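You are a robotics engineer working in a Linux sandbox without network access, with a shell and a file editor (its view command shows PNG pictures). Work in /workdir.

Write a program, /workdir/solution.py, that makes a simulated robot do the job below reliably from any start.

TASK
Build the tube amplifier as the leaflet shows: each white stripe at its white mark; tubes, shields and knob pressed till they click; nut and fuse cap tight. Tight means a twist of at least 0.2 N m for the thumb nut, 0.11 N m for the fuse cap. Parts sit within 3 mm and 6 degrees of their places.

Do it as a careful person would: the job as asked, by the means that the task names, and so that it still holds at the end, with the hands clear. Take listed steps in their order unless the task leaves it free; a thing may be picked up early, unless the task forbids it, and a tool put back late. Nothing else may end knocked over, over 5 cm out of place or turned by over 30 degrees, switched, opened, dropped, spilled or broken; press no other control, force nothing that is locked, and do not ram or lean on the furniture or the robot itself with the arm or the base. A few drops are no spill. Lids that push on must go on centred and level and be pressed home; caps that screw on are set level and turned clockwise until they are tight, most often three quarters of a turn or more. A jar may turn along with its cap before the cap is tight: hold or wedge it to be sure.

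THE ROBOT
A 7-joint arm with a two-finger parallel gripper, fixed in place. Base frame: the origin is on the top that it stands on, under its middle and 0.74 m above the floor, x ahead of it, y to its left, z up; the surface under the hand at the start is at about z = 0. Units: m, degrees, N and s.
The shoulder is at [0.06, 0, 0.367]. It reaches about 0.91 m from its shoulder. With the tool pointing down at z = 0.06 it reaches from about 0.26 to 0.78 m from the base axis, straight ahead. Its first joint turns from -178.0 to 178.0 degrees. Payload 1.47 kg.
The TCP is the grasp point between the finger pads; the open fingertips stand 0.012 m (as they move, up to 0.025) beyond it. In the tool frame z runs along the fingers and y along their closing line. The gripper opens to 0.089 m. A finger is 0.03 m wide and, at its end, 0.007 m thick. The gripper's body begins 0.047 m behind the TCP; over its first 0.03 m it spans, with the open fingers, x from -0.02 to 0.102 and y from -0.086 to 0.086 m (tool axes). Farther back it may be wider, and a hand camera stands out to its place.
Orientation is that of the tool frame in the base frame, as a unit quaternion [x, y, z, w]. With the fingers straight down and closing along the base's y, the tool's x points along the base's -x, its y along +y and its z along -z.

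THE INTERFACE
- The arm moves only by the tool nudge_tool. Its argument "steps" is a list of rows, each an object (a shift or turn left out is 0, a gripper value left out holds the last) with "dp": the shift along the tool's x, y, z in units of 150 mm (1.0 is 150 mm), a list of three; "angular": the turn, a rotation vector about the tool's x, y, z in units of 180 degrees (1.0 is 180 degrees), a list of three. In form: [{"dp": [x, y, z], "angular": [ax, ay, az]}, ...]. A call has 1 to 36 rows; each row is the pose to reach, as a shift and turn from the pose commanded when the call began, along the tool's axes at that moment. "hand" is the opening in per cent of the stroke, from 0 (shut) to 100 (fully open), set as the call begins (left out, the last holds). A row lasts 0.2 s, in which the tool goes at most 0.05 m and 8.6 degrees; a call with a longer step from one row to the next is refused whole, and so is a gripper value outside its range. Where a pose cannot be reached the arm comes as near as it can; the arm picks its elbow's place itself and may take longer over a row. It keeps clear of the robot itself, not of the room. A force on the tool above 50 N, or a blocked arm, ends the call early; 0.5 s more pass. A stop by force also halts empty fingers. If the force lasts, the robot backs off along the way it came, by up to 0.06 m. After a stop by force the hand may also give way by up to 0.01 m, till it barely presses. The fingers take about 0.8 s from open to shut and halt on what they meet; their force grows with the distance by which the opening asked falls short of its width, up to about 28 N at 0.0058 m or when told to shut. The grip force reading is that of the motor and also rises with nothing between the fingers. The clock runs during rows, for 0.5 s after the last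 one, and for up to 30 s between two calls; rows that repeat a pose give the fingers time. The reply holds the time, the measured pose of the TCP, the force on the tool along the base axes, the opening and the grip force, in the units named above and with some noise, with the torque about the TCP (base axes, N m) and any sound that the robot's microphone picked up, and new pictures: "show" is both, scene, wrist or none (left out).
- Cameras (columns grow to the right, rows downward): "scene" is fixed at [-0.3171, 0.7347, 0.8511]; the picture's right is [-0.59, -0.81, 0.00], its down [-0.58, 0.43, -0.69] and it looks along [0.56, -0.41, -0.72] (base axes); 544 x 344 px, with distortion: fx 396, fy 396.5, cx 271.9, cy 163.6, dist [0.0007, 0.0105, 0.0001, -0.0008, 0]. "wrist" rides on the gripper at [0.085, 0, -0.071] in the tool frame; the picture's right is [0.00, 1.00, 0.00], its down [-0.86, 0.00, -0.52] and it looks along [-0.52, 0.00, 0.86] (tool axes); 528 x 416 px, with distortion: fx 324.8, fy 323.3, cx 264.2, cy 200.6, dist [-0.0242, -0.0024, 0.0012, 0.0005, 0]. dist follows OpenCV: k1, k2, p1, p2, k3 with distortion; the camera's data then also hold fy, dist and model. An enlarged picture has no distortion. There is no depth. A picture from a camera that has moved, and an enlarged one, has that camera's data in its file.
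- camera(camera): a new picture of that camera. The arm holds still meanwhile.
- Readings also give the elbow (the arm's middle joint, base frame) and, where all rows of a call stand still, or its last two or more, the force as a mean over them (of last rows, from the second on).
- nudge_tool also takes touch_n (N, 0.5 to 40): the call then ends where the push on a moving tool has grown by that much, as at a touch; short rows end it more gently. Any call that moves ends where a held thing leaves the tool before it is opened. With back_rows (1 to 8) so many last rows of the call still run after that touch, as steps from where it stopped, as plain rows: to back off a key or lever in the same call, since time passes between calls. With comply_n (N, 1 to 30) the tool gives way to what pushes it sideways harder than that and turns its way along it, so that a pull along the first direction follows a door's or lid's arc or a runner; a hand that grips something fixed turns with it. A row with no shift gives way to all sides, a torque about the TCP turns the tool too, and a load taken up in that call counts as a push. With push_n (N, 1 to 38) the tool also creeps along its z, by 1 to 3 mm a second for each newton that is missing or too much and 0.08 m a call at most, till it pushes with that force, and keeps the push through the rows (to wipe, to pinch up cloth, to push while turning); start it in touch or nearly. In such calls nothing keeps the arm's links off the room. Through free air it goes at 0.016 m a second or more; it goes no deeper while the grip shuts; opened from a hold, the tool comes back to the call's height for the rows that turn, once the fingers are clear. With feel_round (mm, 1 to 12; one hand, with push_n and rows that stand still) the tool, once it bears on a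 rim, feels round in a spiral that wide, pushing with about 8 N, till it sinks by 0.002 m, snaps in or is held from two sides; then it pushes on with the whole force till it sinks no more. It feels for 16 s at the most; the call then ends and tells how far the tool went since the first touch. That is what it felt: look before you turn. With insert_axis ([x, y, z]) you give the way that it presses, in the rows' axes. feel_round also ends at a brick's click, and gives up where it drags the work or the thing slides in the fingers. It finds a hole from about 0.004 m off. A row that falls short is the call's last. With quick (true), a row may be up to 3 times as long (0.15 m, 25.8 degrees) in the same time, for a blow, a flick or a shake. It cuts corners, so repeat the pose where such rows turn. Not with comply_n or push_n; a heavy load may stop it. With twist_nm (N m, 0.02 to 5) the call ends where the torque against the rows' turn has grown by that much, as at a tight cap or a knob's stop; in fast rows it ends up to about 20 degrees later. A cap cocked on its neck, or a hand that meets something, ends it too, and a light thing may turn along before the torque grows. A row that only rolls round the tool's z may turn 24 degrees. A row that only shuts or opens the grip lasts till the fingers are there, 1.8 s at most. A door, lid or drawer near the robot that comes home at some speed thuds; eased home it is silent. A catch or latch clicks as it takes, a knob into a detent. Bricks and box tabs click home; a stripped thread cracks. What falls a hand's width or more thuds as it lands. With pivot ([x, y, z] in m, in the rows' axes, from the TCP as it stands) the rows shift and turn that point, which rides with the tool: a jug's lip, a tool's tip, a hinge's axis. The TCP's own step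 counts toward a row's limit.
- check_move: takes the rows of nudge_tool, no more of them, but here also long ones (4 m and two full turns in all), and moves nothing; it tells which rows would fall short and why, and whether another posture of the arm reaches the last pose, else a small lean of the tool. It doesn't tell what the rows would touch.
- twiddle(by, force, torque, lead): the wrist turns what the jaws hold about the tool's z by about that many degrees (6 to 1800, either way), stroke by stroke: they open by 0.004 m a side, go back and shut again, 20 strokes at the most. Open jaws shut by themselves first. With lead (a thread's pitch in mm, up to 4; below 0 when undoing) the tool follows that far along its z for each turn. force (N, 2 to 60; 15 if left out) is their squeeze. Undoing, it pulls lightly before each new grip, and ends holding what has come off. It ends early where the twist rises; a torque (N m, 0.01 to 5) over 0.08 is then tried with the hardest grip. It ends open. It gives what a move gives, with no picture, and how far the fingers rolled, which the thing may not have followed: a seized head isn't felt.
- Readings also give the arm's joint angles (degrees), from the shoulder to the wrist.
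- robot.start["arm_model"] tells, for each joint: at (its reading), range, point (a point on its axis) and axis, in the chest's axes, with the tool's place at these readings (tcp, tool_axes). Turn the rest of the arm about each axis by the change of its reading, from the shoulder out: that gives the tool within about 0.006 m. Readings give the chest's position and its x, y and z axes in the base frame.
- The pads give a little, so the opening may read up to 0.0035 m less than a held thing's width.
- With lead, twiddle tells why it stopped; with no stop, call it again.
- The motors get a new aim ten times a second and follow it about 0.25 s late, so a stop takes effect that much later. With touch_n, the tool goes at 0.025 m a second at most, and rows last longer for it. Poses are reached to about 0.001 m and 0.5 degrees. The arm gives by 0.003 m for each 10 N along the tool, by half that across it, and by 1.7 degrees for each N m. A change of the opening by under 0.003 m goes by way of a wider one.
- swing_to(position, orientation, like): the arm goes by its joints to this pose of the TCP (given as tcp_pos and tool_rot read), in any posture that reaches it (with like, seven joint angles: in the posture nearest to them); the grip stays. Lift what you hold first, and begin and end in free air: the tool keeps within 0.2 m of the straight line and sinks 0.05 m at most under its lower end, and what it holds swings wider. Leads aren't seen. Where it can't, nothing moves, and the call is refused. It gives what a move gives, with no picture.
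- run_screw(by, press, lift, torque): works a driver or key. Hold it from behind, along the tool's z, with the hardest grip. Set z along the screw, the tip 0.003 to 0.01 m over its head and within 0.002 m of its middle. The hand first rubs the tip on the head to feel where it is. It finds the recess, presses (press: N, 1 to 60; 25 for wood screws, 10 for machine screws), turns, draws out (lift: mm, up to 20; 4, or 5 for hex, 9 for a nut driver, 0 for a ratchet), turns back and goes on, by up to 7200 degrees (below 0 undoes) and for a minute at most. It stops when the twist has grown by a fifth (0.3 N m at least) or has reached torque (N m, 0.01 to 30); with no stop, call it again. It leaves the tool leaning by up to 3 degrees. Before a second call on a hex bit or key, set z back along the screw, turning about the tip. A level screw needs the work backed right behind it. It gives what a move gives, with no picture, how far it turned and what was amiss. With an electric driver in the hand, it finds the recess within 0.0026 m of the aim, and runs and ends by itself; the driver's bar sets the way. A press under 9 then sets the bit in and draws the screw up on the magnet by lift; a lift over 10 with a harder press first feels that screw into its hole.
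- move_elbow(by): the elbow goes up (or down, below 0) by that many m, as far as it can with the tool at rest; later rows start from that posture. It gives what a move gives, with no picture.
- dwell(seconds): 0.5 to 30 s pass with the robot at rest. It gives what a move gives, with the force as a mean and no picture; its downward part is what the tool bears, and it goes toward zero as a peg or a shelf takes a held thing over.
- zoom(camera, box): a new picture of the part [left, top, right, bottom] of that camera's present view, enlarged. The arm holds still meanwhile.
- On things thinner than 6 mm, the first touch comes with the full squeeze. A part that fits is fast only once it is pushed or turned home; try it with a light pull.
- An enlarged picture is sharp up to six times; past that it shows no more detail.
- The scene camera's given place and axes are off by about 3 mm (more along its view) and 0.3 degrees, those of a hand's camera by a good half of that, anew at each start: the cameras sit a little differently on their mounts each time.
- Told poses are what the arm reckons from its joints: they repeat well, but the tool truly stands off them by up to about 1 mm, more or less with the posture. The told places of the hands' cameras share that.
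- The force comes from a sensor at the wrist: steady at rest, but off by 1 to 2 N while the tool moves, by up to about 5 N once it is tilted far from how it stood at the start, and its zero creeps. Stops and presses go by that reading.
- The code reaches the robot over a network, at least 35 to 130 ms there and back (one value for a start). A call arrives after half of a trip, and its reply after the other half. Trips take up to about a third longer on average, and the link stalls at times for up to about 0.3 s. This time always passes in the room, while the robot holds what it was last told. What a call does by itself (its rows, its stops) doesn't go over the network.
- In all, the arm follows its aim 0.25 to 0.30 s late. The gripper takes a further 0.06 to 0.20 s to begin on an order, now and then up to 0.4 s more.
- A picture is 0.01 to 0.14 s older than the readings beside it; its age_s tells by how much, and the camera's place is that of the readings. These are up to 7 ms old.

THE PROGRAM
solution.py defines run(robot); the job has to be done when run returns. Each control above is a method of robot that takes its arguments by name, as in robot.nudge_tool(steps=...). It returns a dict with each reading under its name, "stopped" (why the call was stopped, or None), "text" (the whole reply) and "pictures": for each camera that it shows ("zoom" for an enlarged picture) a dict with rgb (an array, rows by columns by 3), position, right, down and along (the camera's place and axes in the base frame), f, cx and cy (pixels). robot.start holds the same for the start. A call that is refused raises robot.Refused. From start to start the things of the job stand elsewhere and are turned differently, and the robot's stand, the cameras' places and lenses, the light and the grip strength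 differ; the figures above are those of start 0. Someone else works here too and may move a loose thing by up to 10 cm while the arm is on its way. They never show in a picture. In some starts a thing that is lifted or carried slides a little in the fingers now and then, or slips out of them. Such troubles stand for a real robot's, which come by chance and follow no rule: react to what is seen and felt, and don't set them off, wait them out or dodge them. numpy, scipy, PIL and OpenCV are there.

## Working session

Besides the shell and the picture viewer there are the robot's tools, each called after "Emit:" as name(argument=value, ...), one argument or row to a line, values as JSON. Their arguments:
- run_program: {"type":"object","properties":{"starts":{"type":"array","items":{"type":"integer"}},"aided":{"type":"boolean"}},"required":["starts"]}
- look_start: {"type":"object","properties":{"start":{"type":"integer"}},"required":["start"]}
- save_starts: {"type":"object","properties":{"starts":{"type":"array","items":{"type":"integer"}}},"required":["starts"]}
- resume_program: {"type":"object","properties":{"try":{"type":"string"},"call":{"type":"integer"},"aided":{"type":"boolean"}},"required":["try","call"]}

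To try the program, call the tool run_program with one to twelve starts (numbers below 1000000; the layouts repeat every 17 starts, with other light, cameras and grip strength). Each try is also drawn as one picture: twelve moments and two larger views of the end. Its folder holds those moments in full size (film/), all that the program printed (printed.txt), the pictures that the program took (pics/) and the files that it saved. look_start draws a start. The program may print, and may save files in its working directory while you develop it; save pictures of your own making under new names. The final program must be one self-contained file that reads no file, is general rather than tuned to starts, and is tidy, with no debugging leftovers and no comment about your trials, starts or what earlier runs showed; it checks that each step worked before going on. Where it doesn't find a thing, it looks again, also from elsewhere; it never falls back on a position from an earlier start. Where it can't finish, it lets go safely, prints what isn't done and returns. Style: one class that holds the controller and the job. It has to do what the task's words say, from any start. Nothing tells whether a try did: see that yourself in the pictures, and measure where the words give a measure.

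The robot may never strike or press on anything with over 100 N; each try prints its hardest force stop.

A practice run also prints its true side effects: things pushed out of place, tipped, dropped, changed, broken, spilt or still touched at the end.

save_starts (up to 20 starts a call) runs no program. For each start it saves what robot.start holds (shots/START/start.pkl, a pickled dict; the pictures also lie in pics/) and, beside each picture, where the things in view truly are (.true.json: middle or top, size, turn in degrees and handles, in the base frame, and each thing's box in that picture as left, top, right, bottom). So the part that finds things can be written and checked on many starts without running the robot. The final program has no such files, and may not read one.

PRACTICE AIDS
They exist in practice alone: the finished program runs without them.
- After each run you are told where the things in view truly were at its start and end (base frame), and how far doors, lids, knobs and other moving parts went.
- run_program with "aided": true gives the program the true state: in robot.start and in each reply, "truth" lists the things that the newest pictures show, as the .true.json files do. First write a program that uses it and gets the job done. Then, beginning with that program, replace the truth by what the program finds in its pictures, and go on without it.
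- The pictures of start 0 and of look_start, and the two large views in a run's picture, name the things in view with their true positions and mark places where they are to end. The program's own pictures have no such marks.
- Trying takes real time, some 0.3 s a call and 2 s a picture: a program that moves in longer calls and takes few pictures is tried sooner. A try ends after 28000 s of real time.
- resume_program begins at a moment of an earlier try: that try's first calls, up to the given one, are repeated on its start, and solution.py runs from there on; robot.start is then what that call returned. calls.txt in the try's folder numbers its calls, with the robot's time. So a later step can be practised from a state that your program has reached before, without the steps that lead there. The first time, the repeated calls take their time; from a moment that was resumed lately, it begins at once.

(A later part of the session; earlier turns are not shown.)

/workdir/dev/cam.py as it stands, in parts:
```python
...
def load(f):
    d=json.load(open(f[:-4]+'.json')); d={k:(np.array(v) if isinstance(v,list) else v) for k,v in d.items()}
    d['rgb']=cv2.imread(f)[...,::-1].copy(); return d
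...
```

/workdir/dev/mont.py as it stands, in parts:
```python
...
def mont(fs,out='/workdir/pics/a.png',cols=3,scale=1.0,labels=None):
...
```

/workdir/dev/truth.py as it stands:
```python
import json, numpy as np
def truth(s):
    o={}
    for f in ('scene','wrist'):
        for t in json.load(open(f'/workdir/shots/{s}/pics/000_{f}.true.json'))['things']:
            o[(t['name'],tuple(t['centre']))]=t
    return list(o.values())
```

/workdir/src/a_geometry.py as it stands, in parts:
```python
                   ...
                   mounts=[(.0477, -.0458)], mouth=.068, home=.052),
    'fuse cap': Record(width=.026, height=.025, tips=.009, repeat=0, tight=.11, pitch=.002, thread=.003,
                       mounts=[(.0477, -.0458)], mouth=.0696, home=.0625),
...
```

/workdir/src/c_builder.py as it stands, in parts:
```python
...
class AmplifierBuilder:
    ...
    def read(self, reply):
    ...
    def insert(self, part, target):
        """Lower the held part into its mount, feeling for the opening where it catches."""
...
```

```bash
cd /workdir; sed -i 's/pitch=.002, thread=.003/pitch=.002, thread=.0065/' src/a_geometry.py; for s in 37 38 39 43 47 32; do echo == $s; grep "^stroke" runs/016_start$s/log.txt | awk '{print $NF}' | tr '\n' ' ' | cut -c1-400; echo; done; grep -rha "ff[0-9]" runs/0*/printed.txt | grep -o "ff[0-9.]*" | sort | uniq -c | sort -rn | head -20 | tr '\n' ' '; for s in 39 43 47; do echo; echo == $s;  grep -n "lying" runs/016_start$s/log.txt | head -3; done
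```

```text
== 37
0.001 -0.0 0.008 0.024 0.013 0.003 0.014 0.001 0.034 0.023 0.045 0.039 -0.08 -0.044 0.0 -0.032 -0.061 0.099 -0.02 -0.021 -0.022 -0.034 0.0 -0.032 -0.021 -0.059 0.011 0.012 0.17 0.02 0.069 0.088 -0.012 -0.001 -0.029 -0.019 0.034 0.027 -0.009 -0.009 0.001 0.033 -0.001 -0.058 -0.008 0.019 0.011 -0.01 -0.059 -0.04 0.002 -0.01 -0.05 0.001 0.083 -0.039 -0.017 0.001 -0.021 0.01 0.062 -0.029 -0.029 -0.019

== 38
0.001 0.013 0.032 0.035 0.025 0.006 0.015 -0.033 0.03 0.025 0.012 -0.012 0.035 0.019 0.031 0.026 0.197 0.142 0.061 0.03 0.063 0.072 -0.092 0.006 0.0 0.071 0.11 0.024 0.042 -0.009 0.112 0.151 0.053 0.072 -0.009 0.1 0.039 -0.0 0.102 0.08 -0.01 0.092 0.013 0.001 0.102 0.029 0.071 0.061 0.012 0.011 0.05 0.051 0.06 0.029 0.102 0.049 0.031 0.082 0.111 0.259 0.024 0.034 0.015 -0.003 0.014 0.016 0.017 0.0

== 39
0.002 -0.01 -0.009 0.035 -0.007 -0.036 0.009 -0.061 0.088 0.024 0.015 -0.027 0.09 0.015 0.032 -0.081 -0.102 -0.12 0.027 0.055 0.066 0.064 0.13 -0.051 0.002 -0.083 -0.085 -0.058 0.0 -0.047 0.052 -0.045 -0.025 -0.02 0.024 0.023 0.001 0.031 0.012 0.007 -0.112 -0.065 -0.039 -0.073 -0.134 -0.112 -0.122 -0.132 -0.039 -0.061 -0.082 -0.049 -0.107 -0.051 -0.123 -0.06 -0.12 -0.131 -0.077 -0.036 -0.077 -0.02

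== 43
0.016 0.018 0.015 0.013 0.018 0.02 0.01 0.017 0.031 0.035 0.05 0.085 -0.13 -0.258 -0.02 -0.039 -0.01 -0.029 -0.05 -0.009 -0.048 -0.041 0.042 -0.04 -0.08 -0.009 0.002 -0.059 -0.03 -0.009 -0.01 -0.02 -0.089 -0.069 -0.041 -0.029 -0.039 -0.021 -0.009 -0.02 -0.03 -0.031 -0.021 -0.01 -0.05 -0.029 -0.05 -0.03 -0.072 -0.02 -0.049 -0.019 -0.019 -0.03 -0.029 -0.02 -0.029 -0.032 -0.04 -0.01 -0.01 -0.03 -0.00

== 47
0.008 0.019 0.011 0.005 0.035 0.048 0.04 -0.04 0.0 0.002 0.014 0.06 -0.005 -0.134 -0.096 -0.197 -0.099 -0.171 -0.094 -0.125 -0.136 -0.102 -0.067 -0.134 -0.135 -0.117 -0.144 -0.15 -0.165 -0.099 -0.126 -0.166 -0.141 -0.125 -0.11 -0.172 -0.09 -0.035 -0.115 -0.128 -0.064 -0.109 -0.13 -0.082 -0.139 -0.162 -0.112 -0.126 -0.177 -0.093 -0.15 -0.119 -0.045 -0.052 -0.131 -0.165 -0.108 -0.022 -0.064 -0.121 -

== 32
-0.001 0.02 0.012 0.02 0.027 0.015 0.016 -0.007 -0.005 -0.003 -0.017 0.106 -0.013 -0.034 -0.02 -0.018 -0.024 0.014 0.027 0.009 0.015 -0.034 -0.186 -0.234 -0.043 -0.002 -0.024 0.028 -0.001 -0.011 -0.052 0.009 -0.021 -0.03 0.019 0.038 -0.073 -0.051 0.078 -0.042 -0.012 -0.013 0.009 -0.002 -0.031 0.02 -0.029 -0.011 0.009 0.019 -0.031 -0.06 -0.041 -0.02 -0.02 -0.001 -0.01 0.005 0.008 0.016 0.064 -0.163

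     52 ff28      27 ff23      22 ff0      13 ff0.1      11 ff0.0      10 ff22       9 ff       5 ff27       2 ff27.9       2 ff0.2       1 ff28.1       1 ff28.0       1 ff27.5       1 ff24 
== 39
4613:===== tall tube [0.6929 0.1489 0.017 ] lying
4855:===== tall tube [0.3631 0.1838 0.017 ] lying
4919:===== tall tube [0.2415 0.3371 0.1001] lying

== 43
1502:===== tall tube [ 0.6191 -0.0666  0.017 ] lying
1557:===== tall tube [-0.2347 -0.2818  0.017 ] lying
1567:===== tall tube [-0.2347 -0.2818  0.017 ] lying

== 47
147:===== thumb nut [ 0.0597 -0.4699  0.014 ] lying
158:===== thumb nut [ 0.0496 -0.5193  0.014 ] lying
1285:===== tall tube [0.5797 0.1309 0.017 ] lying
```

```bash
cd /workdir; for d in runs/0*; do echo -n "$(basename $d):$(grep -hao "ff[0-9.]*" $d/printed.txt | sed 's/ff//' | sort -n | tail -1) "; done; echo; for s in 37 38 39 43 47 32; do echo == $s $(grep "twist_nm': 0.24" runs/016_start$s/log.txt | head -40 | awk '{print ($0 ~ /torque grew/) ? "S" : "-"}' | tr -d '\n'); done; sed -n 4613,4660p runs/016_start39/log.txt | sed 's/{.position.*} t/t/' | grep -v " check " | cut -c1-210
```

```text
002_start0: 003_start5:0.1 004_start12:0.2 005_start3: 005_start4: 006_start10: 007_start3: 008_start3:28.1 009_start10: 010_start12:28 011_start1: 011_start13: 011_start15: 011_start8: 013_start12:28 013_start29:28 013_start46:24 013_start63:28 014_start21: 014_start31: 014_start32: 015_start32: 016_start32: 016_start37: 016_start38: 016_start39: 016_start43: 016_start47: 017_start38: 018_start38: 
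== 37 ------------SSSSSSSSSSSSSSSS-S-SSSSSSSSS
== 38 -----------------SSSSSSSSSSSSSSSSSSSSSSS
== 39 ---------SSSSSSSSSSSSSSSSSSSSSSSSS
== 43 ------------SSSSSSSSSSSSSSSSSSSSSSSSSSSS
== 47 --
== 32 ------------SSSSSS-S-SSSSSSSSSSSSSSSSSSS
===== tall tube [0.6929 0.1489 0.017 ] lying
3698 inspect/look_at/travel 3 {'hand': 78.65} t4149 p 253.2 -196.7 195.4 F 2.4 -1.9 -0.1 Mz -0.15 o69.6 q -34 -9 0 150 -18 60 -28 
3699 look_at/travel/swing 0 t4150 p 577.2 131.0 195.8 F 2.8 -1.9 -0.2 Mz -0.02 o69.6 q 14 22 0 112 -1 47 14 
3700 inspect/look_at/travel 5  t4152 p 727.3 165.5 124.7 F 2.7 -1.5 0.4 Mz -0.01 o69.6 q 14 58 0 63 0 59 14 
3701 fit/locate/inspect zoom
plan stand tall tube None
plan lay tall tube None
3702 inspect/look_at/travel 2 {'hand': 78.65} t4153 p 704.7 202.4 144.3 F 3.0 -1.7 0.1 Mz 0.0 o69.6 q 17 53 1 68 -1 59 18 
3703 fit/make_room/inspect zoom
plan stand shield 0.1/0
3706 set_aside/take/travel 1 {'hand': 57.3} t4156 p 719.4 205.8 161.4 F 2.1 -1.4 0.1 Mz -0.01 o50.8 q 17 56 0 59 0 65 20 
3707 set_aside/take/check_place zoom
3709 set_aside/take/grasp 2  t4157 p 718.8 203.4 112.3 F 2.4 -1.3 0.2 Mz -0.03 o50.8 q 17 60 0 61 0 59 19 
3710 set_aside/take/grasp 9 {'touch_n': 5} t4160 p 718.9 204.3 72.3 F 2.6 -1.5 -0.4 Mz -0.02 o50.8 q 17 64 0 60 0 55 20 
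3711 take/grasp/fingers 1 {'hand': 0.0} t4161 p 718.8 204.2 72.2 F 2.5 -1.3 -0.4 Mz -0.02 o38.4 q 17 64 0 60 0 55 20 
3712 make_room/set_aside/take 3  t4162 p 718.2 203.8 91.3 F 2.7 -1.1 -1.1 Mz -0.03 o38.4 q 17 62 0 61 0 57 20 
3713 make_room/set_aside/take 3  t4164 p 719.4 204.7 162.2 F 2.4 -1.9 -0.9 Mz -0.01 o38.4 q 17 56 0 60 0 64 20 
3714 set_aside/put_down/travel 6  t4166 p 571.0 158.0 292.5 F 3.1 -1.4 -1.0 Mz -0.02 o38.4 q 17 14 0 105 0 60 20 
3715 put_down/travel/swing 0 t4168 p 258.7 -393.9 292.0 F 2.2 -1.0 -0.7 Mz -0.01 o38.4 q -63 -3 0 127 0 56 -63 
3716 set_aside/put_down/travel 4  t4170 p 285.9 -448.9 162.4 F 2.5 -1.8 -0.3 Mz -0.02 o38.4 q -62 20 -1 121 1 39 -64 
3717 set_aside/put_down/check_grip zoom
grip [{'name': 'tube shield', 'centre': [0.286, -0.448, 0.129], 'size': [0.039, 0.039, 0.078], 'yaw': 0.0, 'tilt': 0, 'foot_top_z': [0.09, 0.168]}] [ 0.2862 -0.4489  0.1292]
3719 make_room/set_aside/put_down 3  t4171 p 286.8 -448.6 88.2 F 2.6 -1.1 -0.9 Mz -0.03 o38.4 q -62 30 -1 121 1 29 -64 
3720 make_room/set_aside/put_down 1  t4172 p 286.9 -448.9 77.4 F 2.4 -1.4 -1.0 Mz -0.02 o38.4 q -62 31 -1 121 1 28 -64 
3721 make_room/set_aside/put_down 9 {'touch_n': 2.5} t4174 p 286.6 -448.6 72.3 F 2.2 -1.4 0.1 Mz -0.01 o38.4 q -62 32 -1 120 1 27 -64 ["stopped in row 6: the force on the tool changed by as much as was asked; t
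3722 put_down/let_go/fingers 1 {'hand': 57.3} t4175 p 286.5 -448.6 72.2 F 2.3 -1.3 -0.1 Mz -0.02 o50.8 q -62 32 -1 120 1 27 -64 
3723 set_aside/put_down/let_go 4  t4177 p 286.3 -448.4 142.2 F 2.5 -1.5 -0.5 Mz -0.02 o50.8 q -62 22 -2 121 1 37 -64 
3724 inspect/look_at/travel 4 {'hand': 78.65} t4178 p 230.8 -339.1 181.2 F 2.8 -1.7 -0.5 Mz -0.02 o70.0 q -60 -2 -3 147 0 35 -63 
3725 look_at/travel/swing 0 t4182 p 428.9 92.0 182.0 F 2.2 -2.1 -0.4 Mz 0.07 o70.0 q 12 -7 2 157 0 18 14 
3726 inspect/look_at/travel 9  t4185 p 742.2 172.6 106.3 F 2.5 -1.1 -0.1 Mz 0.03 o70.0 q 13 54 1 77 -2 37 15 
3727 fit/inspect zoom
plan stand tall tube 3.8/90
3730 set_aside/take/travel 4 {'hand': 53.93} t4188 p 739.0 167.5 118.4 F 2.6 -1.4 -0.8 Mz -0.01 o48.0 q 11 63 5 55 -5 62 -5 
3731 set_aside/take/check_place zoom
3733 set_aside/take/grasp 2  t4190 p 740.2 167.2 76.3 F 2.2 -1.7 -0.3 Mz -0.02 o48.0 q 11 67 5 54 -5 59 -5 
3734 set_aside/take/grasp 10 {'touch_n': 5} t4192 p 739.8 166.1 29.0 F 2.1 -1.6 -0.5 Mz -0.02 o48.0 q 12 74 5 50 -6 57 -5 
3735 take/grasp/fingers 1 {'hand': 0.0} t4194 p 739.8 166.1 28.9 F 2.4 -1.6 0.0 Mz -0.01 o34.4 q 12 74 5 50 -6 57 -5 
3736 fit/set_aside/take 3  t4195 p 740.3 166.0 49.1 F 2.5 -1.7 -0.9 Mz -0.02 o34.4 q 11 71 5 51 -6 58 -5 
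3737 fit/set_aside/take 3  t4197 p 739.3 166.4 118.5 F 2.9 -1.3 -0.4 Mz -0.03 o34.4 q 11 63 5 55 -5 63 -5 
3738 set_aside/put_down/travel 5  t4199 p 583.6 128.5 219.6 F 2.2 -1.4 -1.0 Mz -0.02 o34.4 q 8 20 7 109 -3 51 -5 
3739 put_down/travel/swing swing_to REFUSED it found no way there; nothing moved
```

```bash
cd /workdir; sed -n 4661,4700p runs/016_start39/log.txt | sed 's/{.position.*} t/t/' | grep -v " check " | cut -c1-230; for s in 47 43 37 32 38; do echo == $s; grep -A1 "plan stand t\|plan stand short" runs/016_start$s/log.txt | grep plan | tr '\n' ';'; grep -a "^MOVED" runs/016_start$s/log.txt | head -8| cut -c1-100; done; ls runs/016_start39/pics | tail -3
```

```text
3740 set_aside/put_down/travel 22  t4204 p 323.6 417.6 139.5 F 2.5 -1.7 -0.6 Mz -0.07 o34.4 q 90 66 -7 80 -56 106 148 
3741 set_aside/put_down/check_grip zoom
grip [{'name': 'tall vacuum tube', 'centre': [0.332, 0.41, 0.139], 'size': [0.036, 0.036, 0.101], 'yaw': 125.0, 'tilt': 0, 'foot_top_z': [0.089, 0.19]}] [0.3327 0.41   0.14  ]
3743 fit/set_aside/put_down 3  t4205 p 322.3 419.3 66.2 F 2.7 -1.1 -0.4 Mz -0.14 o34.4 q 89 78 -7 69 -54 105 150 
3744 fit/set_aside/put_down 1  t4206 p 323.5 418.7 55.7 F 2.9 -1.3 -0.2 Mz -0.14 o34.4 q 89 80 -7 67 -54 105 149 
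3745 fit/set_aside/put_down 9 {'touch_n': 2.5} t4208 p 323.3 418.3 51.0 F 2.3 -2.0 0.2 Mz -0.01 o34.4 q 89 81 -7 66 -54 105 149 ["stopped in row 6: the force on the tool changed by as much as was asked; the commanded pose now lies
3746 put_down/let_go/fingers 1 {'hand': 53.93} t4209 p 323.3 418.3 50.9 F 2.3 -1.3 0.2 Mz -0.08 o48.4 q 89 81 -7 66 -54 105 149 
3747 set_aside/put_down/let_go 4  t4211 p 323.3 418.6 120.4 F 2.7 -1.8 -0.6 Mz -0.08 o48.4 q 90 69 -7 77 -55 105 148 
3748 inspect/look_at/travel 3 {'hand': 78.65} t4212 p 323.3 418.3 220.9 F 2.5 -1.8 -0.2 Mz -0.06 o70.4 q 91 54 -8 87 -57 107 143 
3749 look_at/travel/swing 0 t4214 p 343.4 400.1 220.4 F 2.5 -1.0 0.0 Mz -0.02 o70.4 q 56 12 -2 121 0 47 99 
3750 inspect/look_at/travel 2  t4215 p 343.8 399.6 140.7 F 2.6 -0.8 -0.2 Mz -0.01 o70.4 q 56 21 -1 124 1 35 99 
3751 fit/inspect zoom
MOVED tall tube [0.3324 0.4106 0.0505] [0.265 0.449 0.017]
3752 inspect/look_at/travel 1 {'hand': 78.65} t4216 p 343.5 399.3 140.5 F 2.6 -1.3 -0.1 Mz -0.01 o70.4 q 56 21 -1 124 1 35 99 
3753 look_at/travel/swing 0 t4219 p 268.9 464.7 140.9 F 2.7 -1.7 -0.3 Mz -0.01 o70.4 q 64 24 2 119 -2 37 -8 
3754 inspect/look_at/travel 1  t4220 p 269.9 464.9 107.8 F 2.6 -1.2 -0.6 Mz -0.02 o70.4 q 64 28 2 119 -1 33 -9 
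3755 fit/inspect zoom
3756 inspect/look_at/travel 1 {'hand': 78.65} t4221 p 269.2 464.1 106.9 F 2.5 -1.1 -0.5 Mz -0.01 o70.4 q 64 28 2 120 -1 32 -9 
3757 look_at/travel/swing 0 t4224 p 249.8 445.1 107.3 F 2.1 -1.6 -0.5 Mz -0.01 o70.4 q 63 24 4 126 -3 30 -126 
3758 fit/inspect zoom
plan stand tall tube 0.6/45
3761 set_aside/take/travel 1 {'hand': 53.93} t4227 p 250.3 445.5 121.6 F 2.5 -1.1 -0.4 Mz -0.01 o48.4 q 63 22 4 126 -3 32 -126 
3762 take/travel/swing 0 t4228 p 289.9 438.8 120.7 F 2.7 -1.7 -0.7 Mz -0.07 o48.4 q 43 36 3 108 46 63 -142 
3763 set_aside/take/check_place zoom
3765 set_aside/take/grasp 2  t4230 p 289.8 437.4 76.4 F 2.8 -1.6 -0.4 Mz -0.05 o48.4 q 43 42 4 107 47 59 -145 
3766 set_aside/take/grasp 10 {'touch_n': 5} t4233 p 289.4 438.9 31.5 F 2.7 -1.8 -0.4 Mz -0.08 o48.4 q 43 49 4 104 49 57 -148 
3767 take/grasp/fingers 1 {'hand': 0.0} t4234 p 288.9 438.7 31.2 F 2.6 -1.6 0.0 Mz -0.08 o34.8 q 43 49 4 104 49 57 -148 
3768 fit/set_aside/take 3  t4236 p 288.7 438.2 51.7 F 2.3 -1.9 -1.1 Mz -0.1 o34.8 q 43 46 4 106 48 58 -147 
3769 fit/set_aside/take 3  t4237 p 288.9 439.1 120.5 F 2.3 -1.5 -0.8 Mz -0.07 o34.8 q 42 36 4 109 46 63 -141 
3770 set_aside/put_down/travel 2  t4238 p 289.3 438.9 166.2 F 2.6 -1.9 -0.7 Mz -0.1 o34.8 q 43 31 2 109 45 67 -138 
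3771 put_down/travel/swing 0 t4242 p 254.4 339.6 166.7 F 2.6 -1.4 -0.8 Mz -0.32 o34.8 q 62 35 -2 99 1 91 -1 
3772 set_aside/put_down/check_grip zoom
grip [{'name': 'tall vacuum tube', 'centre': [0.247, 0.328, 0.141], 'size': [0.036, 0.036, 0.101], 'yaw': -105.0, 'tilt': 179, 'foot_top_z': [0.09, 0.191]}] [0.2473 0.3274 0.1407]
3774 fit/set_aside/put_down 3  t4243 p 254.7 337.8 92.0 F 2.7 -1.2 -0.8 Mz -0.33 o34.8 q 61 43 -1 99 1 83 -1 
3775 fit/set_aside/put_down 1  t4244 p 254.1 338.4 81.7 F 2.4 -1.4 -0.5 Mz -0.3 o34.8 q 61 45 -1 98 1 82 0 
== 47
plan stand thumb nut None;plan lay thumb nut None;plan stand thumb nut None;plan lay thumb nut None;plan stand tall tube 2.0/78;plan stand tall tube 8.8/78;plan stand tall tube 1.0/55;plan stand tall tube 1.6/65;plan stand tall tube 4.0/78;plan stand short tube 1.9/65;MOVED thumb nut [ 0.091 -0.447  0.007] [ 0.066 -0.473  0.014]
MOVED thumb nut [ 0.066 -0.473  0.014] [ 0.043 -0.517  0.013]
MOVED fuse cap [ 0.269  -0.501   0.0125] [ 0.197 -0.064  0.075]
MOVED fuse cap [ 0.197  -0.064   0.0745] [ 0.18  -0.047  0.075]
MOVED tall tube [0.2362 0.3237 0.0505] [0.27  0.254 0.018]
MOVED tall tube [0.2362 0.3241 0.0505] [0.26  0.359 0.017]
MOVED tall tube [0.2364 0.3234 0.0505] [0.203 0.269 0.017]
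== 43
plan stand thumb nut 0.0/0;plan stand tall tube 4.0/78;plan stand tall tube 5.9/65;plan stand tall tube 3.6/65;plan stand tall tube 3.6/65;MOVED thumb nut [0.457 0.261 0.007] [ 0.207 -0.201  0.115]
MOVED tall tube [-0.2444 -0.1687  0.0505] [-0.257 -0.25   0.017]
MOVED tall tube [-0.257 -0.25   0.017] [-0.256 -0.236  0.017]
MOVED shield [0.57  0.154 0.039] [0.635 0.104 0.02 ]
== 37
plan stand tall tube 1.0/55;MOVED thumb nut [ 0.406 -0.16   0.007] [ 0.209 -0.18   0.115]
MOVED fuse cap [ 0.227  -0.398   0.0125] [ 0.183 -0.085  0.075]
== 32
plan stand tall tube 0.9/55;plan stand tall tube None;plan stand tall tube None;plan lay tall tube None;plan stand tall tube None;plan lay tall tube None;MOVED thumb nut [ 0.544 -0.051  0.007] [0.376 0.133 0.115]
MOVED thumb nut [0.376 0.127 0.115] [0.37  0.113 0.115]
MOVED fuse cap [0.52   0.049  0.0125] [0.3   0.058 0.075]
MOVED thumb nut [0.37  0.113 0.115] [0.363 0.101 0.115]
MOVED fuse cap [0.3    0.058  0.0745] [0.29  0.051 0.075]
MOVED thumb nut [0.363 0.101 0.115] [0.36  0.087 0.115]
MOVED fuse cap [0.29   0.051  0.0745] [0.284 0.04  0.075]
MOVED tall tube [0.092 0.278 0.017] [0.356 0.186 0.017]
== 38
MOVED fuse cap [ 0.313  -0.107   0.0125] [0.186 0.05  0.075]
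4307_wrist.png
4315_wrist.json
4315_wrist.png
```

```bash
cd /workdir; python3 - <<'E'
import sys; sys.path.insert(0,'dev')
from truth import truth
for s in range(17):
    T=truth(s)
    print(s,[(t['name'][:5],t['centre'][2],t['tilt']) for t in T if 'vacuum' in t['name']], [t['name'] for t in T if t['tilt']>10 and 'vacuum' not in t['name']])
E
G=0.7 python3 dev/mont.py 016_start39 3741,3751,3772 3 0.9
```

```text
0 [('tall ', 0.056, 0), ('tall ', 0.017, 90), ('short', 0.042, 0), ('short', 0.037, 0)] []
1 [('tall ', 0.017, 90), ('tall ', 0.017, 90), ('short', 0.042, 0), ('short', 0.037, 0)] []
2 [('tall ', 0.017, 90), ('tall ', 0.017, 90), ('short', 0.037, 0), ('short', 0.037, 0)] []
3 [('tall ', 0.017, 90), ('tall ', 0.056, 0), ('short', 0.037, 0), ('short', 0.037, 0)] []
4 [('tall ', 0.056, 0), ('tall ', 0.056, 0), ('short', 0.042, 0), ('short', 0.037, 0)] []
5 [('tall ', 0.017, 90), ('tall ', 0.017, 90), ('short', 0.042, 0), ('short', 0.037, 0)] []
6 [('tall ', 0.017, 90), ('tall ', 0.056, 0), ('short', 0.037, 0), ('short', 0.042, 0)] []
7 [('tall ', 0.056, 0), ('tall ', 0.017, 90), ('short', 0.042, 0), ('short', 0.037, 0)] []
8 [('tall ', 0.017, 90), ('tall ', 0.017, 90), ('short', 0.037, 0), ('short', 0.015, 93)] []
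9 [('tall ', 0.017, 90), ('tall ', 0.056, 0), ('short', 0.037, 0), ('short', 0.042, 0)] []
10 [('tall ', 0.056, 0), ('tall ', 0.017, 90), ('short', 0.015, 93), ('short', 0.037, 0)] []
11 [('tall ', 0.056, 0), ('tall ', 0.017, 90), ('short', 0.037, 0), ('short', 0.037, 0)] []
12 [('tall ', 0.017, 90), ('tall ', 0.017, 90), ('short', 0.042, 0), ('short', 0.037, 0)] []
13 [('tall ', 0.017, 90), ('tall ', 0.017, 90), ('short', 0.015, 92), ('short', 0.037, 0)] []
14 [('tall ', 0.056, 0), ('tall ', 0.017, 90), ('short', 0.042, 0), ('short', 0.037, 0)] []
15 [('tall ', 0.017, 90), ('tall ', 0.017, 90), ('short', 0.037, 0), ('short', 0.037, 0)] []
16 [('tall ', 0.018, 92), ('tall ', 0.017, 90), ('short', 0.037, 0), ('short', 0.037, 0)] []Traceback (most recent call last):
  File "/workdir/dev/mont.py", line 22, in <module>
    mont(fs,cols=int(sys.argv[3]) if len(sys.argv)>3 else 3,scale=float(sys.argv[4]) if len(sys.argv)>4 else 1)
    ~~~~^^^^^^^^^^^^^^^^^^^^^^^^^^^^^^^^^^^^^^^^^^^^^^^^^^^^^^^^^^^^^^^^^^^^^^^^^^^^^^^^^^^^^^^^^^^^^^^^^^^^^^^
  File "/workdir/dev/mont.py", line 5, in mont
    H=max(i.shape[0] for i in ims);W=max(i.shape[1] for i in ims)
ValueError: max() iterable argument is empty
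```

View /workdir/pics/a.png

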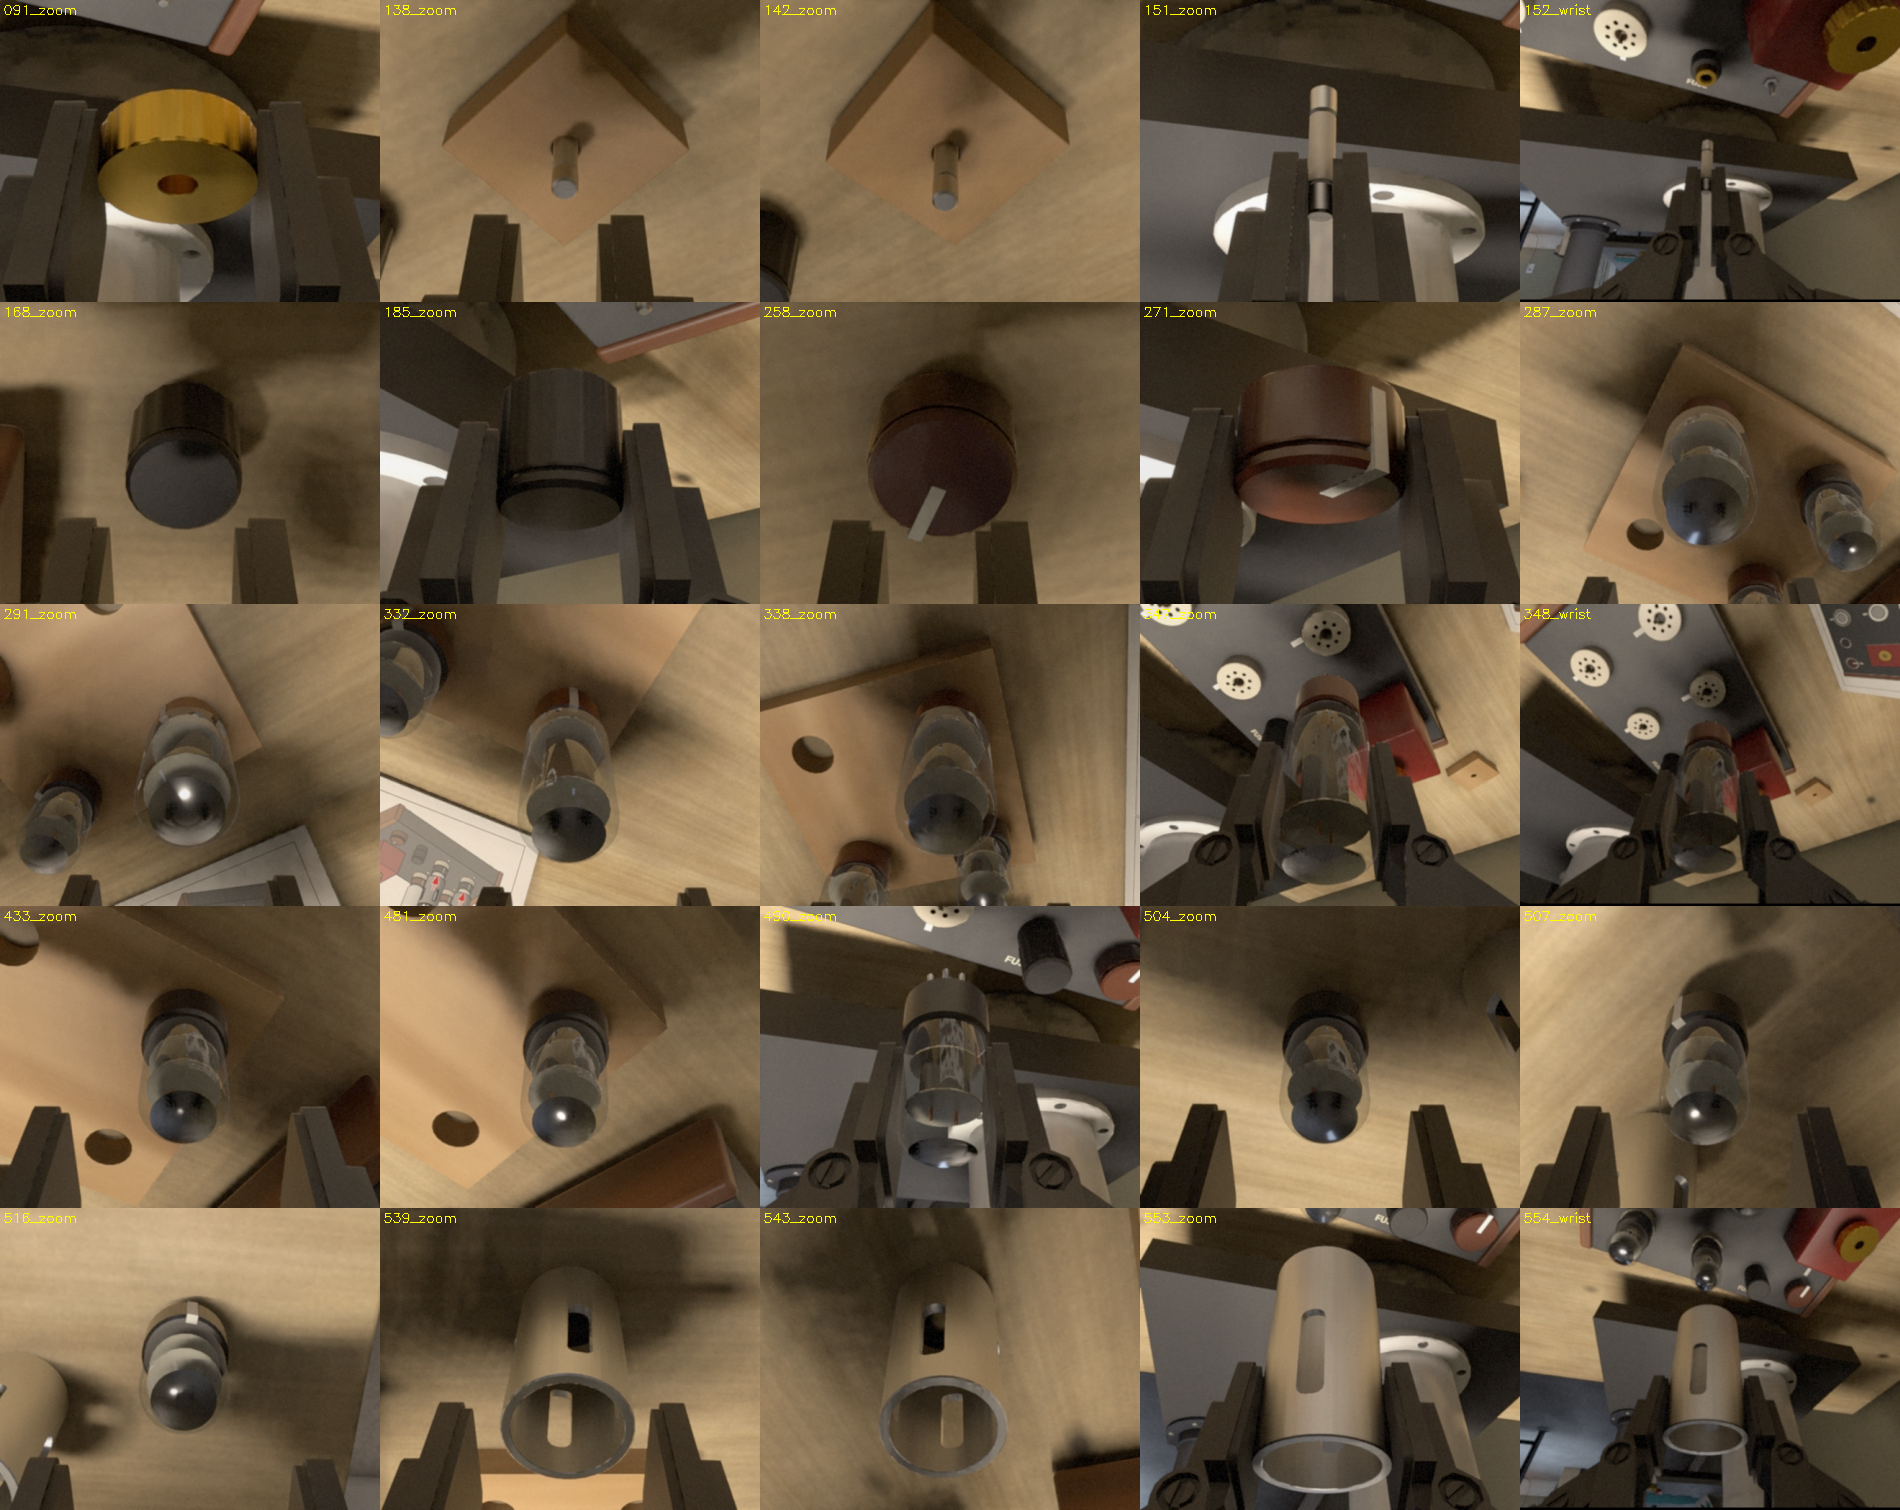

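```bash
cd /workdir; python3 - <<'E'
import re,glob,ast,numpy as np
for f in sorted(glob.glob('runs/016*/log.txt')):
    out=[]
    for l in open(f):
        if l.startswith('grip [{'):
            m=re.match(r"grip (\[\{.*\}\]) \[(.*)\]",l); t=ast.literal_eval(m.group(1))[0]; p=np.array(m.group(2).split(),float)
            out.append('%s(%d,%d,%d|%d)'%(t['name'].replace('vacuum ','').replace('amplifier ','').replace('transformer ','').replace('tube ','')[:6],*np.round((np.array(t['centre'])-p)*1000),t['tilt']))
        elif 'slipped' in l: out.append('SLIP')
    print(f[5:16],' '.join(out))
E
grep -h "^seat" runs/016*/log.txt | cut -c1-110 | head -50
```

```text
016_start32 cover(0,-1,0|0) thumb (0,0,0|1) SLIP SLIP fuse(0,0,0|1) fuse c(1,1,0|0) SLIP SLIP knob(-1,0,1|0) tall t(-1,-1,-2|3) tall t(0,-1,0|0) SLIP short (1,0,0|2) short (0,-1,0|0) shield(0,-1,0|0) shield(0,0,0|0)
016_start37 cover(0,-1,0|0) thumb (-1,0,0|1) SLIP SLIP fuse(0,-1,0|1) fuse c(0,-1,0|0) SLIP SLIP knob(0,1,-1|0) knob(0,0,0|0) SLIP knob(0,0,0|0) knob(1,0,0|0) knob(0,1,0|0) knob(1,1,-1|0) knob(0,0,1|0) knob(0,0,1|0) knob(0,0,0|0) knob(0,1,0|0) knob(0,1,0|0) knob(-1,0,0|1) knob(0,1,0|0) knob(-1,0,1|0) knob(0,0,0|0) knob(-1,0,0|0) tall t(0,0,0|0) tall t(0,0,-6|0) tall t(0,-1,0|1) short (-1,0,-1|0) short (-1,0,-1|1) shield(1,0,0|1) shield(-1,0,1|0)
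016_start38 cover(0,0,0|0) thumb (1,0,0|0) fuse(0,0,0|1) fuse c(0,0,0|0) SLIP SLIP knob(0,0,1|0) knob(0,0,0|0) knob(0,-1,0|0) knob(-1,0,0|0) knob(0,-1,0|0) knob(0,0,0|0) knob(0,0,0|0) knob(0,1,1|0) knob(0,0,0|0) knob(0,0,0|0) knob(0,-1,0|0) knob(0,0,-1|0) knob(0,0,0|0) knob(0,0,0|0) knob(0,1,0|0) knob(0,1,0|0) knob(0,0,1|0) knob(-1,0,1|0) knob(0,0,0|0) knob(-1,1,1|0) knob(-1,0,0|0) tall t(1,0,0|0) tall t(0,1,0|0) short (0,0,0|0) short (0,0,0|0) shield(1,0,0|0) shield(0,0,0|0)
016_start39 cover(0,0,0|0) thumb (0,0,0|0) SLIP SLIP fuse(0,0,0|0) fuse c(0,0,-1|0) SLIP SLIP knob(0,0,0|0) shield(0,1,0|0) tall t(-1,0,-1|0) tall t(0,1,0|179) tall t(0,-1,1|175) tall t(0,0,1|0) tall t(-1,0,0|180) tall t(0,0,0|179) tall t(0,1,-1|0) tall t(1,0,1|0) tall t(-1,2,0|174) tall t(0,0,0|0) tall t(-1,1,0|180) tall t(0,1,0|0) tall t(0,0,0|0) short (0,0,0|0) short (0,0,0|1) shield(0,0,0|0) shield(0,0,-1|0)
016_start43 thumb (0,-1,-1|0) cover(0,0,-3|1) cover(0,-1,-3|1) cover(-1,0,0|0) thumb (0,0,0|1) SLIP SLIP fuse(1,-1,0|1) fuse c(-1,-1,0|0) fuse c(1,-1,1|0) fuse c(0,0,1|0) fuse c(0,-1,0|0) fuse c(0,0,0|0) fuse c(0,-1,0|0) fuse c(0,0,0|0) fuse c(0,0,0|0) fuse c(1,0,-1|0) fuse c(-1,0,0|0) fuse c(0,0,0|0) fuse c(0,-1,3|1) fuse c(1,0,1|0) fuse c(0,0,0|0) fuse c(1,-1,1|0) fuse c(1,0,0|0) fuse c(0,0,0|0) fuse c(1,0,0|0) fuse c(0,0,0|0) fuse c(0,0,0|0) fuse c(0,-1,0|0) knob(1,0,0|0) knob(-1,1,0|1) tall t(0,0,-1|0) tall t(0,1,-1|0) SLIP short (0,0,0|1) short (1,-1,0|1) shield(0,-1,0|0) SLIP shield(0,-1,0|180) shield(0,-1,-1|180) shield(1,1,2|179)
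016_start47 fuse c(-1,0,-1|0) cover(0,-1,0|0) thumb (1,0,0|0) fuse(1,0,1|1) fuse c(-1,1,1|1) SLIP SLIP knob(0,-1,0|0) knob(1,1,0|0) knob(0,-2,1|0) knob(0,-2,0|0) knob(0,-2,0|0) knob(1,0,0|0) knob(1,-1,0|0) knob(1,-1,0|0) knob(0,0,0|0) knob(1,0,1|0) knob(1,0,0|0) knob(1,-1,1|0) knob(0,-2,0|1) knob(1,-2,1|0) knob(0,-1,0|0) knob(1,-1,0|0) knob(0,-1,0|0) knob(1,1,0|0) knob(1,-1,0|0) knob(-2,-1,1|0) knob(1,-1,0|0) tall t(0,0,0|0) tall t(0,-1,1|1) tall t(-1,1,-3|1) tall t(0,0,0|175) tall t(1,1,-2|0) tall t(-1,0,-1|1) tall t(1,-1,1|1) short (-1,0,1|0) short (0,-1,0|1) short (0,0,0|0) shield(1,0,1|0) shield(2,0,1|0)
seat [([0.382, 0.135, 0.079], -24.0, 0)] [0.3831 0.1344 0.079 ] -23.0
seat [([0.308, 0.068, 0.066], -16.0, 0)] [0.3099 0.0673 0.068 ] -25.000000000000004
seat [([0.332, 0.007, 0.062], -34.0, 0)] [0.3344 0.007  0.062 ] -34.00000000000001
seat [([0.282, 0.147, 0.102], -35.0, 0)] [0.2839 0.1466 0.102 ] -34.00000000000001
seat [([0.238, 0.083, 0.088], -34.0, 0)] [0.2403 0.082  0.088 ] -34.00000000000001
seat [([0.178, 0.123, 0.088], -33.0, 0)] [0.1802 0.1225 0.088 ] -34.00000000000001
seat [([0.238, 0.083, 0.089], -84.0, 0)] [0.2393 0.082  0.089 ] -34.00000000000001
seat [([0.178, 0.123, 0.089], -135.0, 0)] [0.1792 0.1225 0.089 ] -34.00000000000001
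seat [([0.218, -0.183, 0.079], -142.0, 0)] [ 0.2152 -0.1849  0.079 ] -142.0
seat [([0.187, -0.09, 0.066], -83.0, 0)] [ 0.1868 -0.0907  0.068 ] -146.0
seat [([0.28, -0.122, 0.102], -149.0, 0)] [ 0.2781 -0.1232  0.102 ] -148.0
seat [([0.341, -0.085, 0.102], -151.0, 0)] [ 0.3396 -0.0848  0.102 ] -148.0
seat [([0.238, -0.056, 0.088], -148.0, 0)] [ 0.2368 -0.0571  0.088 ] -148.0
seat [([0.299, -0.018, 0.088], -148.0, 0)] [ 0.2983 -0.0186  0.088 ] -148.0
seat [([0.238, -0.056, 0.089], -38.0, 0)] [ 0.2368 -0.0571  0.089 ] -148.0
seat [([0.299, -0.018, 0.089], -128.0, 0)] [ 0.2983 -0.0186  0.089 ] -148.0
seat [([0.281, 0.0, 0.079], 83.0, 0)] [ 0.2805 -0.0025  0.079 ] -97.0
seat [([0.278, 0.002, 0.115], 129.0, 0)] [ 0.2805 -0.0025  0.115 ] -98.0
seat [([0.201, 0.049, 0.066], -29.0, 0)] [0.202  0.0471 0.068 ] -98.0
seat [([0.28, 0.095, 0.102], -102.0, 0)] [0.28  0.093 0.102] -102.0
seat [([0.295, 0.165, 0.102], -102.0, 0)] [0.2951 0.1639 0.102 ] -102.0
seat [([0.204, 0.111, 0.088], -103.0, 0)] [0.2037 0.1092 0.088 ] -102.0
seat [([0.219, 0.182, 0.088], -102.0, 0)] [0.2188 0.1801 0.088 ] -102.0
seat [([0.204, 0.111, 0.089], 18.0, 0)] [0.2037 0.1092 0.089 ] -102.0
seat [([0.219, 0.182, 0.089], -32.0, 0)] [0.2188 0.1801 0.089 ] -102.0
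seat [([0.307, -0.186, 0.079], -126.0, 0)] [ 0.3049 -0.1869  0.079 ] -126.0
seat [([0.252, -0.104, 0.066], -99.0, 0)] [ 0.2524 -0.1052  0.068 ] -129.0
seat [([0.175, -0.123, 0.062], -135.0, 0)] [ 0.1746 -0.1246  0.062 ] -134.0
seat [([0.322, -0.098, 0.102], -134.0, 0)] [ 0.3209 -0.0991  0.102 ] -134.0
seat [([0.372, -0.047, 0.102], -134.0, 0)] [ 0.3713 -0.047   0.102 ] -134.0
seat [([0.266, -0.044, 0.088], -133.0, 0)] [ 0.2648 -0.0449  0.088 ] -134.0
seat [([0.316, 0.008, 0.088], -134.0, 0)] [0.3152 0.0072 0.088 ] -134.0
seat [([0.266, -0.044, 0.089], 36.0, 0)] [ 0.2638 -0.0449  0.089 ] -134.0
seat [([0.316, 0.008, 0.089], 117.0, 0)] [0.3142 0.0072 0.089 ] -134.0
seat [([0.215, -0.201, 0.079], 50.0, 0)] [ 0.2138 -0.2033  0.079 ] -130.0
seat [([0.167, -0.117, 0.066], -15.0, 0)] [ 0.1659 -0.1175  0.068 ] -134.0
seat [([0.127, -0.159, 0.062], -143.0, 0)] [ 0.1256 -0.1596  0.062 ] -134.0
seat [([0.273, -0.133, 0.102], -135.0, 0)] [ 0.2719 -0.1341  0.102 ] -134.0
seat [([0.217, -0.079, 0.088], -135.0, 0)] [ 0.2158 -0.0799  0.088 ] -134.0
seat [([0.267, -0.027, 0.088], -137.0, 0)] [ 0.2662 -0.0278  0.088 ] -134.0
seat [([0.217, -0.079, 0.089], 57.0, 0)] [ 0.2158 -0.0799  0.089 ] -134.0
seat [([0.254, -0.146, 0.079], 54.0, 0)] [ 0.2519 -0.1469  0.079 ] -126.0
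seat [([0.208, -0.069, 0.066], -106.0, 0)] [ 0.2069 -0.0697  0.068 ] -126.0
seat [([0.282, -0.057, 0.102], -133.0, 0)] [ 0.2803 -0.0584  0.102 ] -133.0
seat [([0.331, -0.004, 0.102], -133.0, 0)] [ 0.3297 -0.0054  0.102 ] -133.0
seat [([0.225, -0.003, 0.088], -134.0, 0)] [ 0.2232 -0.0052  0.088 ] -133.0
seat [([0.274, 0.049, 0.088], -133.0, 0)] [0.2727 0.0488 0.088 ] -133.0
seat [([0.225, -0.003, 0.089], -104.0, 0)] [ 0.2232 -0.0042  0.089 ] -133.0
seat [([0.274, 0.049, 0.089], 77.0, 0)] [0.2727 0.0488 0.089 ] -133.0
```

```bash
cd /workdir; for s in 32 37 43; do for n in $(grep -n "slipped" runs/016_start$s/log.txt | grep -v "nut:\|cap:" | cut -d: -f1); do echo == $s; sed -n "$((n-6)),$((n))p" runs/016_start$s/log.txt | sed 's/{.position.*} t/t/' | grep -v " check " | cut -c1-190;  tail -n +$n runs/016_start$s/log.txt | grep -m1 "=====" ; done; done
```

```text
== 32
1153 set_aside/take/grasp 10 {'touch_n': 5} t1408 p 94.0 296.4 29.3 F 0.1 0.4 0.1 Mz -0.01 o47.5 q 83 21 -1 160 -6 -2 5 
1154 take/grasp/fingers 1 {'hand': 0.0} t1409 p 93.8 295.7 29.6 F 0.0 0.3 -0.2 Mz -0.02 o34.7 q 82 21 0 160 -6 -2 5 
1155 fit/set_aside/take 5  t1411 p 93.6 310.7 49.6 F -0.1 0.3 -0.5 Mz -0.02 o34.7 q 80 17 2 159 -6 4 5 
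1156 fit/set_aside/take 3  t1412 p 93.6 310.2 119.5 F -0.3 0.2 -0.6 Mz -0.01 o34.7 q 81 -1 3 161 1 20 0 
1157 set_aside/put_down/travel 3  t1414 p 93.9 311.5 199.9 F -0.2 0.5 -0.5 Mz 0.0 o34.3 q 80 -18 4 158 2 39 -1 
1158 put_down/travel/swing 0 t1416 p 377.8 77.1 199.6 F -0.1 0.8 0.1 Mz -0.02 o0.0 q 14 -15 0 156 1 39 -34 ['heard: thud', 'stopped: the held thing left the tool; the commanded pose is now t
tall tube: it slipped out of the fingers
===== tall tube [0.3055 0.186  0.017 ] lying
== 37
1217 set_aside/take/grasp 3  t1484 p 195.1 -500.1 52.6 F -0.4 -0.1 0.0 Mz -0.02 o43.1 q -70 37 -4 116 6 27 11 
1218 set_aside/take/grasp 5 {'touch_n': 5} t1485 p 195.2 -499.8 28.6 F -0.1 -0.4 0.1 Mz -0.01 o43.1 q -70 41 -4 115 6 24 11 
1219 take/grasp/fingers 1 {'hand': 0.0} t1487 p 195.2 -500.0 28.6 F -0.3 -0.2 0.1 Mz -0.01 o30.7 q -71 41 -4 115 6 24 10 
1220 fit/set_aside/take 3  t1488 p 195.4 -500.0 49.1 F -0.3 -0.2 -0.1 Mz -0.02 o30.7 q -70 38 -4 116 6 27 11 
1221 fit/set_aside/take 3  t1490 p 194.7 -499.3 118.0 F -0.3 -0.3 -0.1 Mz -0.01 o30.7 q -71 28 -4 118 4 35 12 
1222 put_down/travel/swing 0 t1492 p 194.8 -499.5 118.0 F -0.2 -0.2 0.0 Mz -0.01 o0.0 q -74 28 -1 118 1 34 -78 ['stopped: the held thing left the tool; the commanded pose is now the measured
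knob: it slipped out of the fingers
===== knob [ 0.187 -0.504  0.   ] upright
== 43
1291 set_aside/take/grasp 2  t1560 p -243.9 -219.3 80.9 F -0.6 0.6 -0.5 Mz 0.02 o48.4 q -116 18 -32 150 109 32 -7 
1292 set_aside/take/grasp 10 {'touch_n': 5} t1563 p -258.9 -225.4 39.0 F -0.4 0.6 -0.5 Mz 0.0 o48.4 q -117 30 -31 144 116 38 -12 
1293 take/grasp/fingers 1 {'hand': 0.0} t1564 p -258.9 -225.6 39.1 F -0.7 0.1 -0.6 Mz -0.02 o34.0 q -117 30 -31 144 116 38 -12 
1294 fit/set_aside/take 3  t1566 p -253.1 -222.7 57.2 F -0.5 0.1 -1.1 Mz -0.01 o34.0 q -116 25 -32 146 113 35 -10 
1295 fit/set_aside/take 3  t1567 p -230.3 -213.5 124.1 F -0.8 0.3 -0.1 Mz 0.03 o0.0 q -112 4 -35 156 99 24 2 
tall tube: it slipped out of the fingers
===== tall tube [-0.2347 -0.2818  0.017 ] lying
== 43
1413 fit/take/grasp 2  t1710 p 573.6 154.4 115.7 F -0.7 0.6 -0.7 Mz -0.02 o50.8 q 16 41 0 93 1 62 3 
1414 fit/take/grasp 9 {'touch_n': 5} t1712 p 573.1 154.2 75.0 F -0.7 0.6 -0.4 Mz -0.02 o50.8 q 16 45 0 93 1 58 3 
1415 take/grasp/fingers 1 {'hand': 0.0} t1714 p 573.1 154.3 75.2 F -0.8 0.9 -0.2 Mz -0.01 o38.8 q 16 45 0 93 1 58 3 
1416 fit/take 3  t1715 p 572.9 154.0 94.8 F -0.5 0.4 -1.1 Mz -0.03 o38.8 q 16 43 0 94 1 60 3 
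1417 fit/take 3  t1716 p 572.7 154.6 166.1 F -0.3 1.1 -0.7 Mz -0.01 o0.0 q 16 36 0 93 1 68 3 
shield: it slipped out of the fingers
===== shield [0.6653 0.0795 0.02  ] lying
```

```bash
cd /workdir; python3 - <<'E'
import re
s=open('src/a_geometry.py').read()
print(re.findall(r'mounts=\[.*?\]',s))
E
cat > dev/data.py <<'E'
import pickle,glob,cv2,numpy as np,json,os,sys
def run_pics(name):
    run=glob.glob('/workdir/runs/%s*'%name)[0]
    P=pickle.load(open(run+'/pics.pkl','rb'))
    fs=sorted([f for f in glob.glob(run+'/pics/*.png') if not os.path.basename(f).startswith('000')],key=lambda f:int(os.path.basename(f).split('_')[0]))
    assert len(fs)==len(P),(len(fs),len(P))
    for p,f in zip(P,fs): p['file']=f; p['run']=os.path.basename(run)
    return P
def picture(p): return {**p['pic'],'rgb':cv2.imread(p['file'])[...,::-1].copy()}
E
python3 - <<'E'
import sys; sys.path.insert(0,'/workdir/dev')
from data import *; import mont
mont.GAM=.8
fs=[]
for r in ('016_start39','016_start47'):
    P=run_pics(r); fs+=[p['file'] for p in P[:6]]
mont.mont(fs,cols=3)
E
```

```text
['mounts=[(.0837, .036)]', 'mounts=[(.0837, .036)]', 'mounts=[(.0477, -.0458)]', 'mounts=[(.0477, -.0458)]', 'mounts=[(.106, -.0455)]', 'mounts=[(-.014, .042), (-.0865, .042)]', 'mounts=[(-.014, -.036), (-.0865, -.036)]', 'mounts=[(-.014, -.036), (-.0865, -.036)]']
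```

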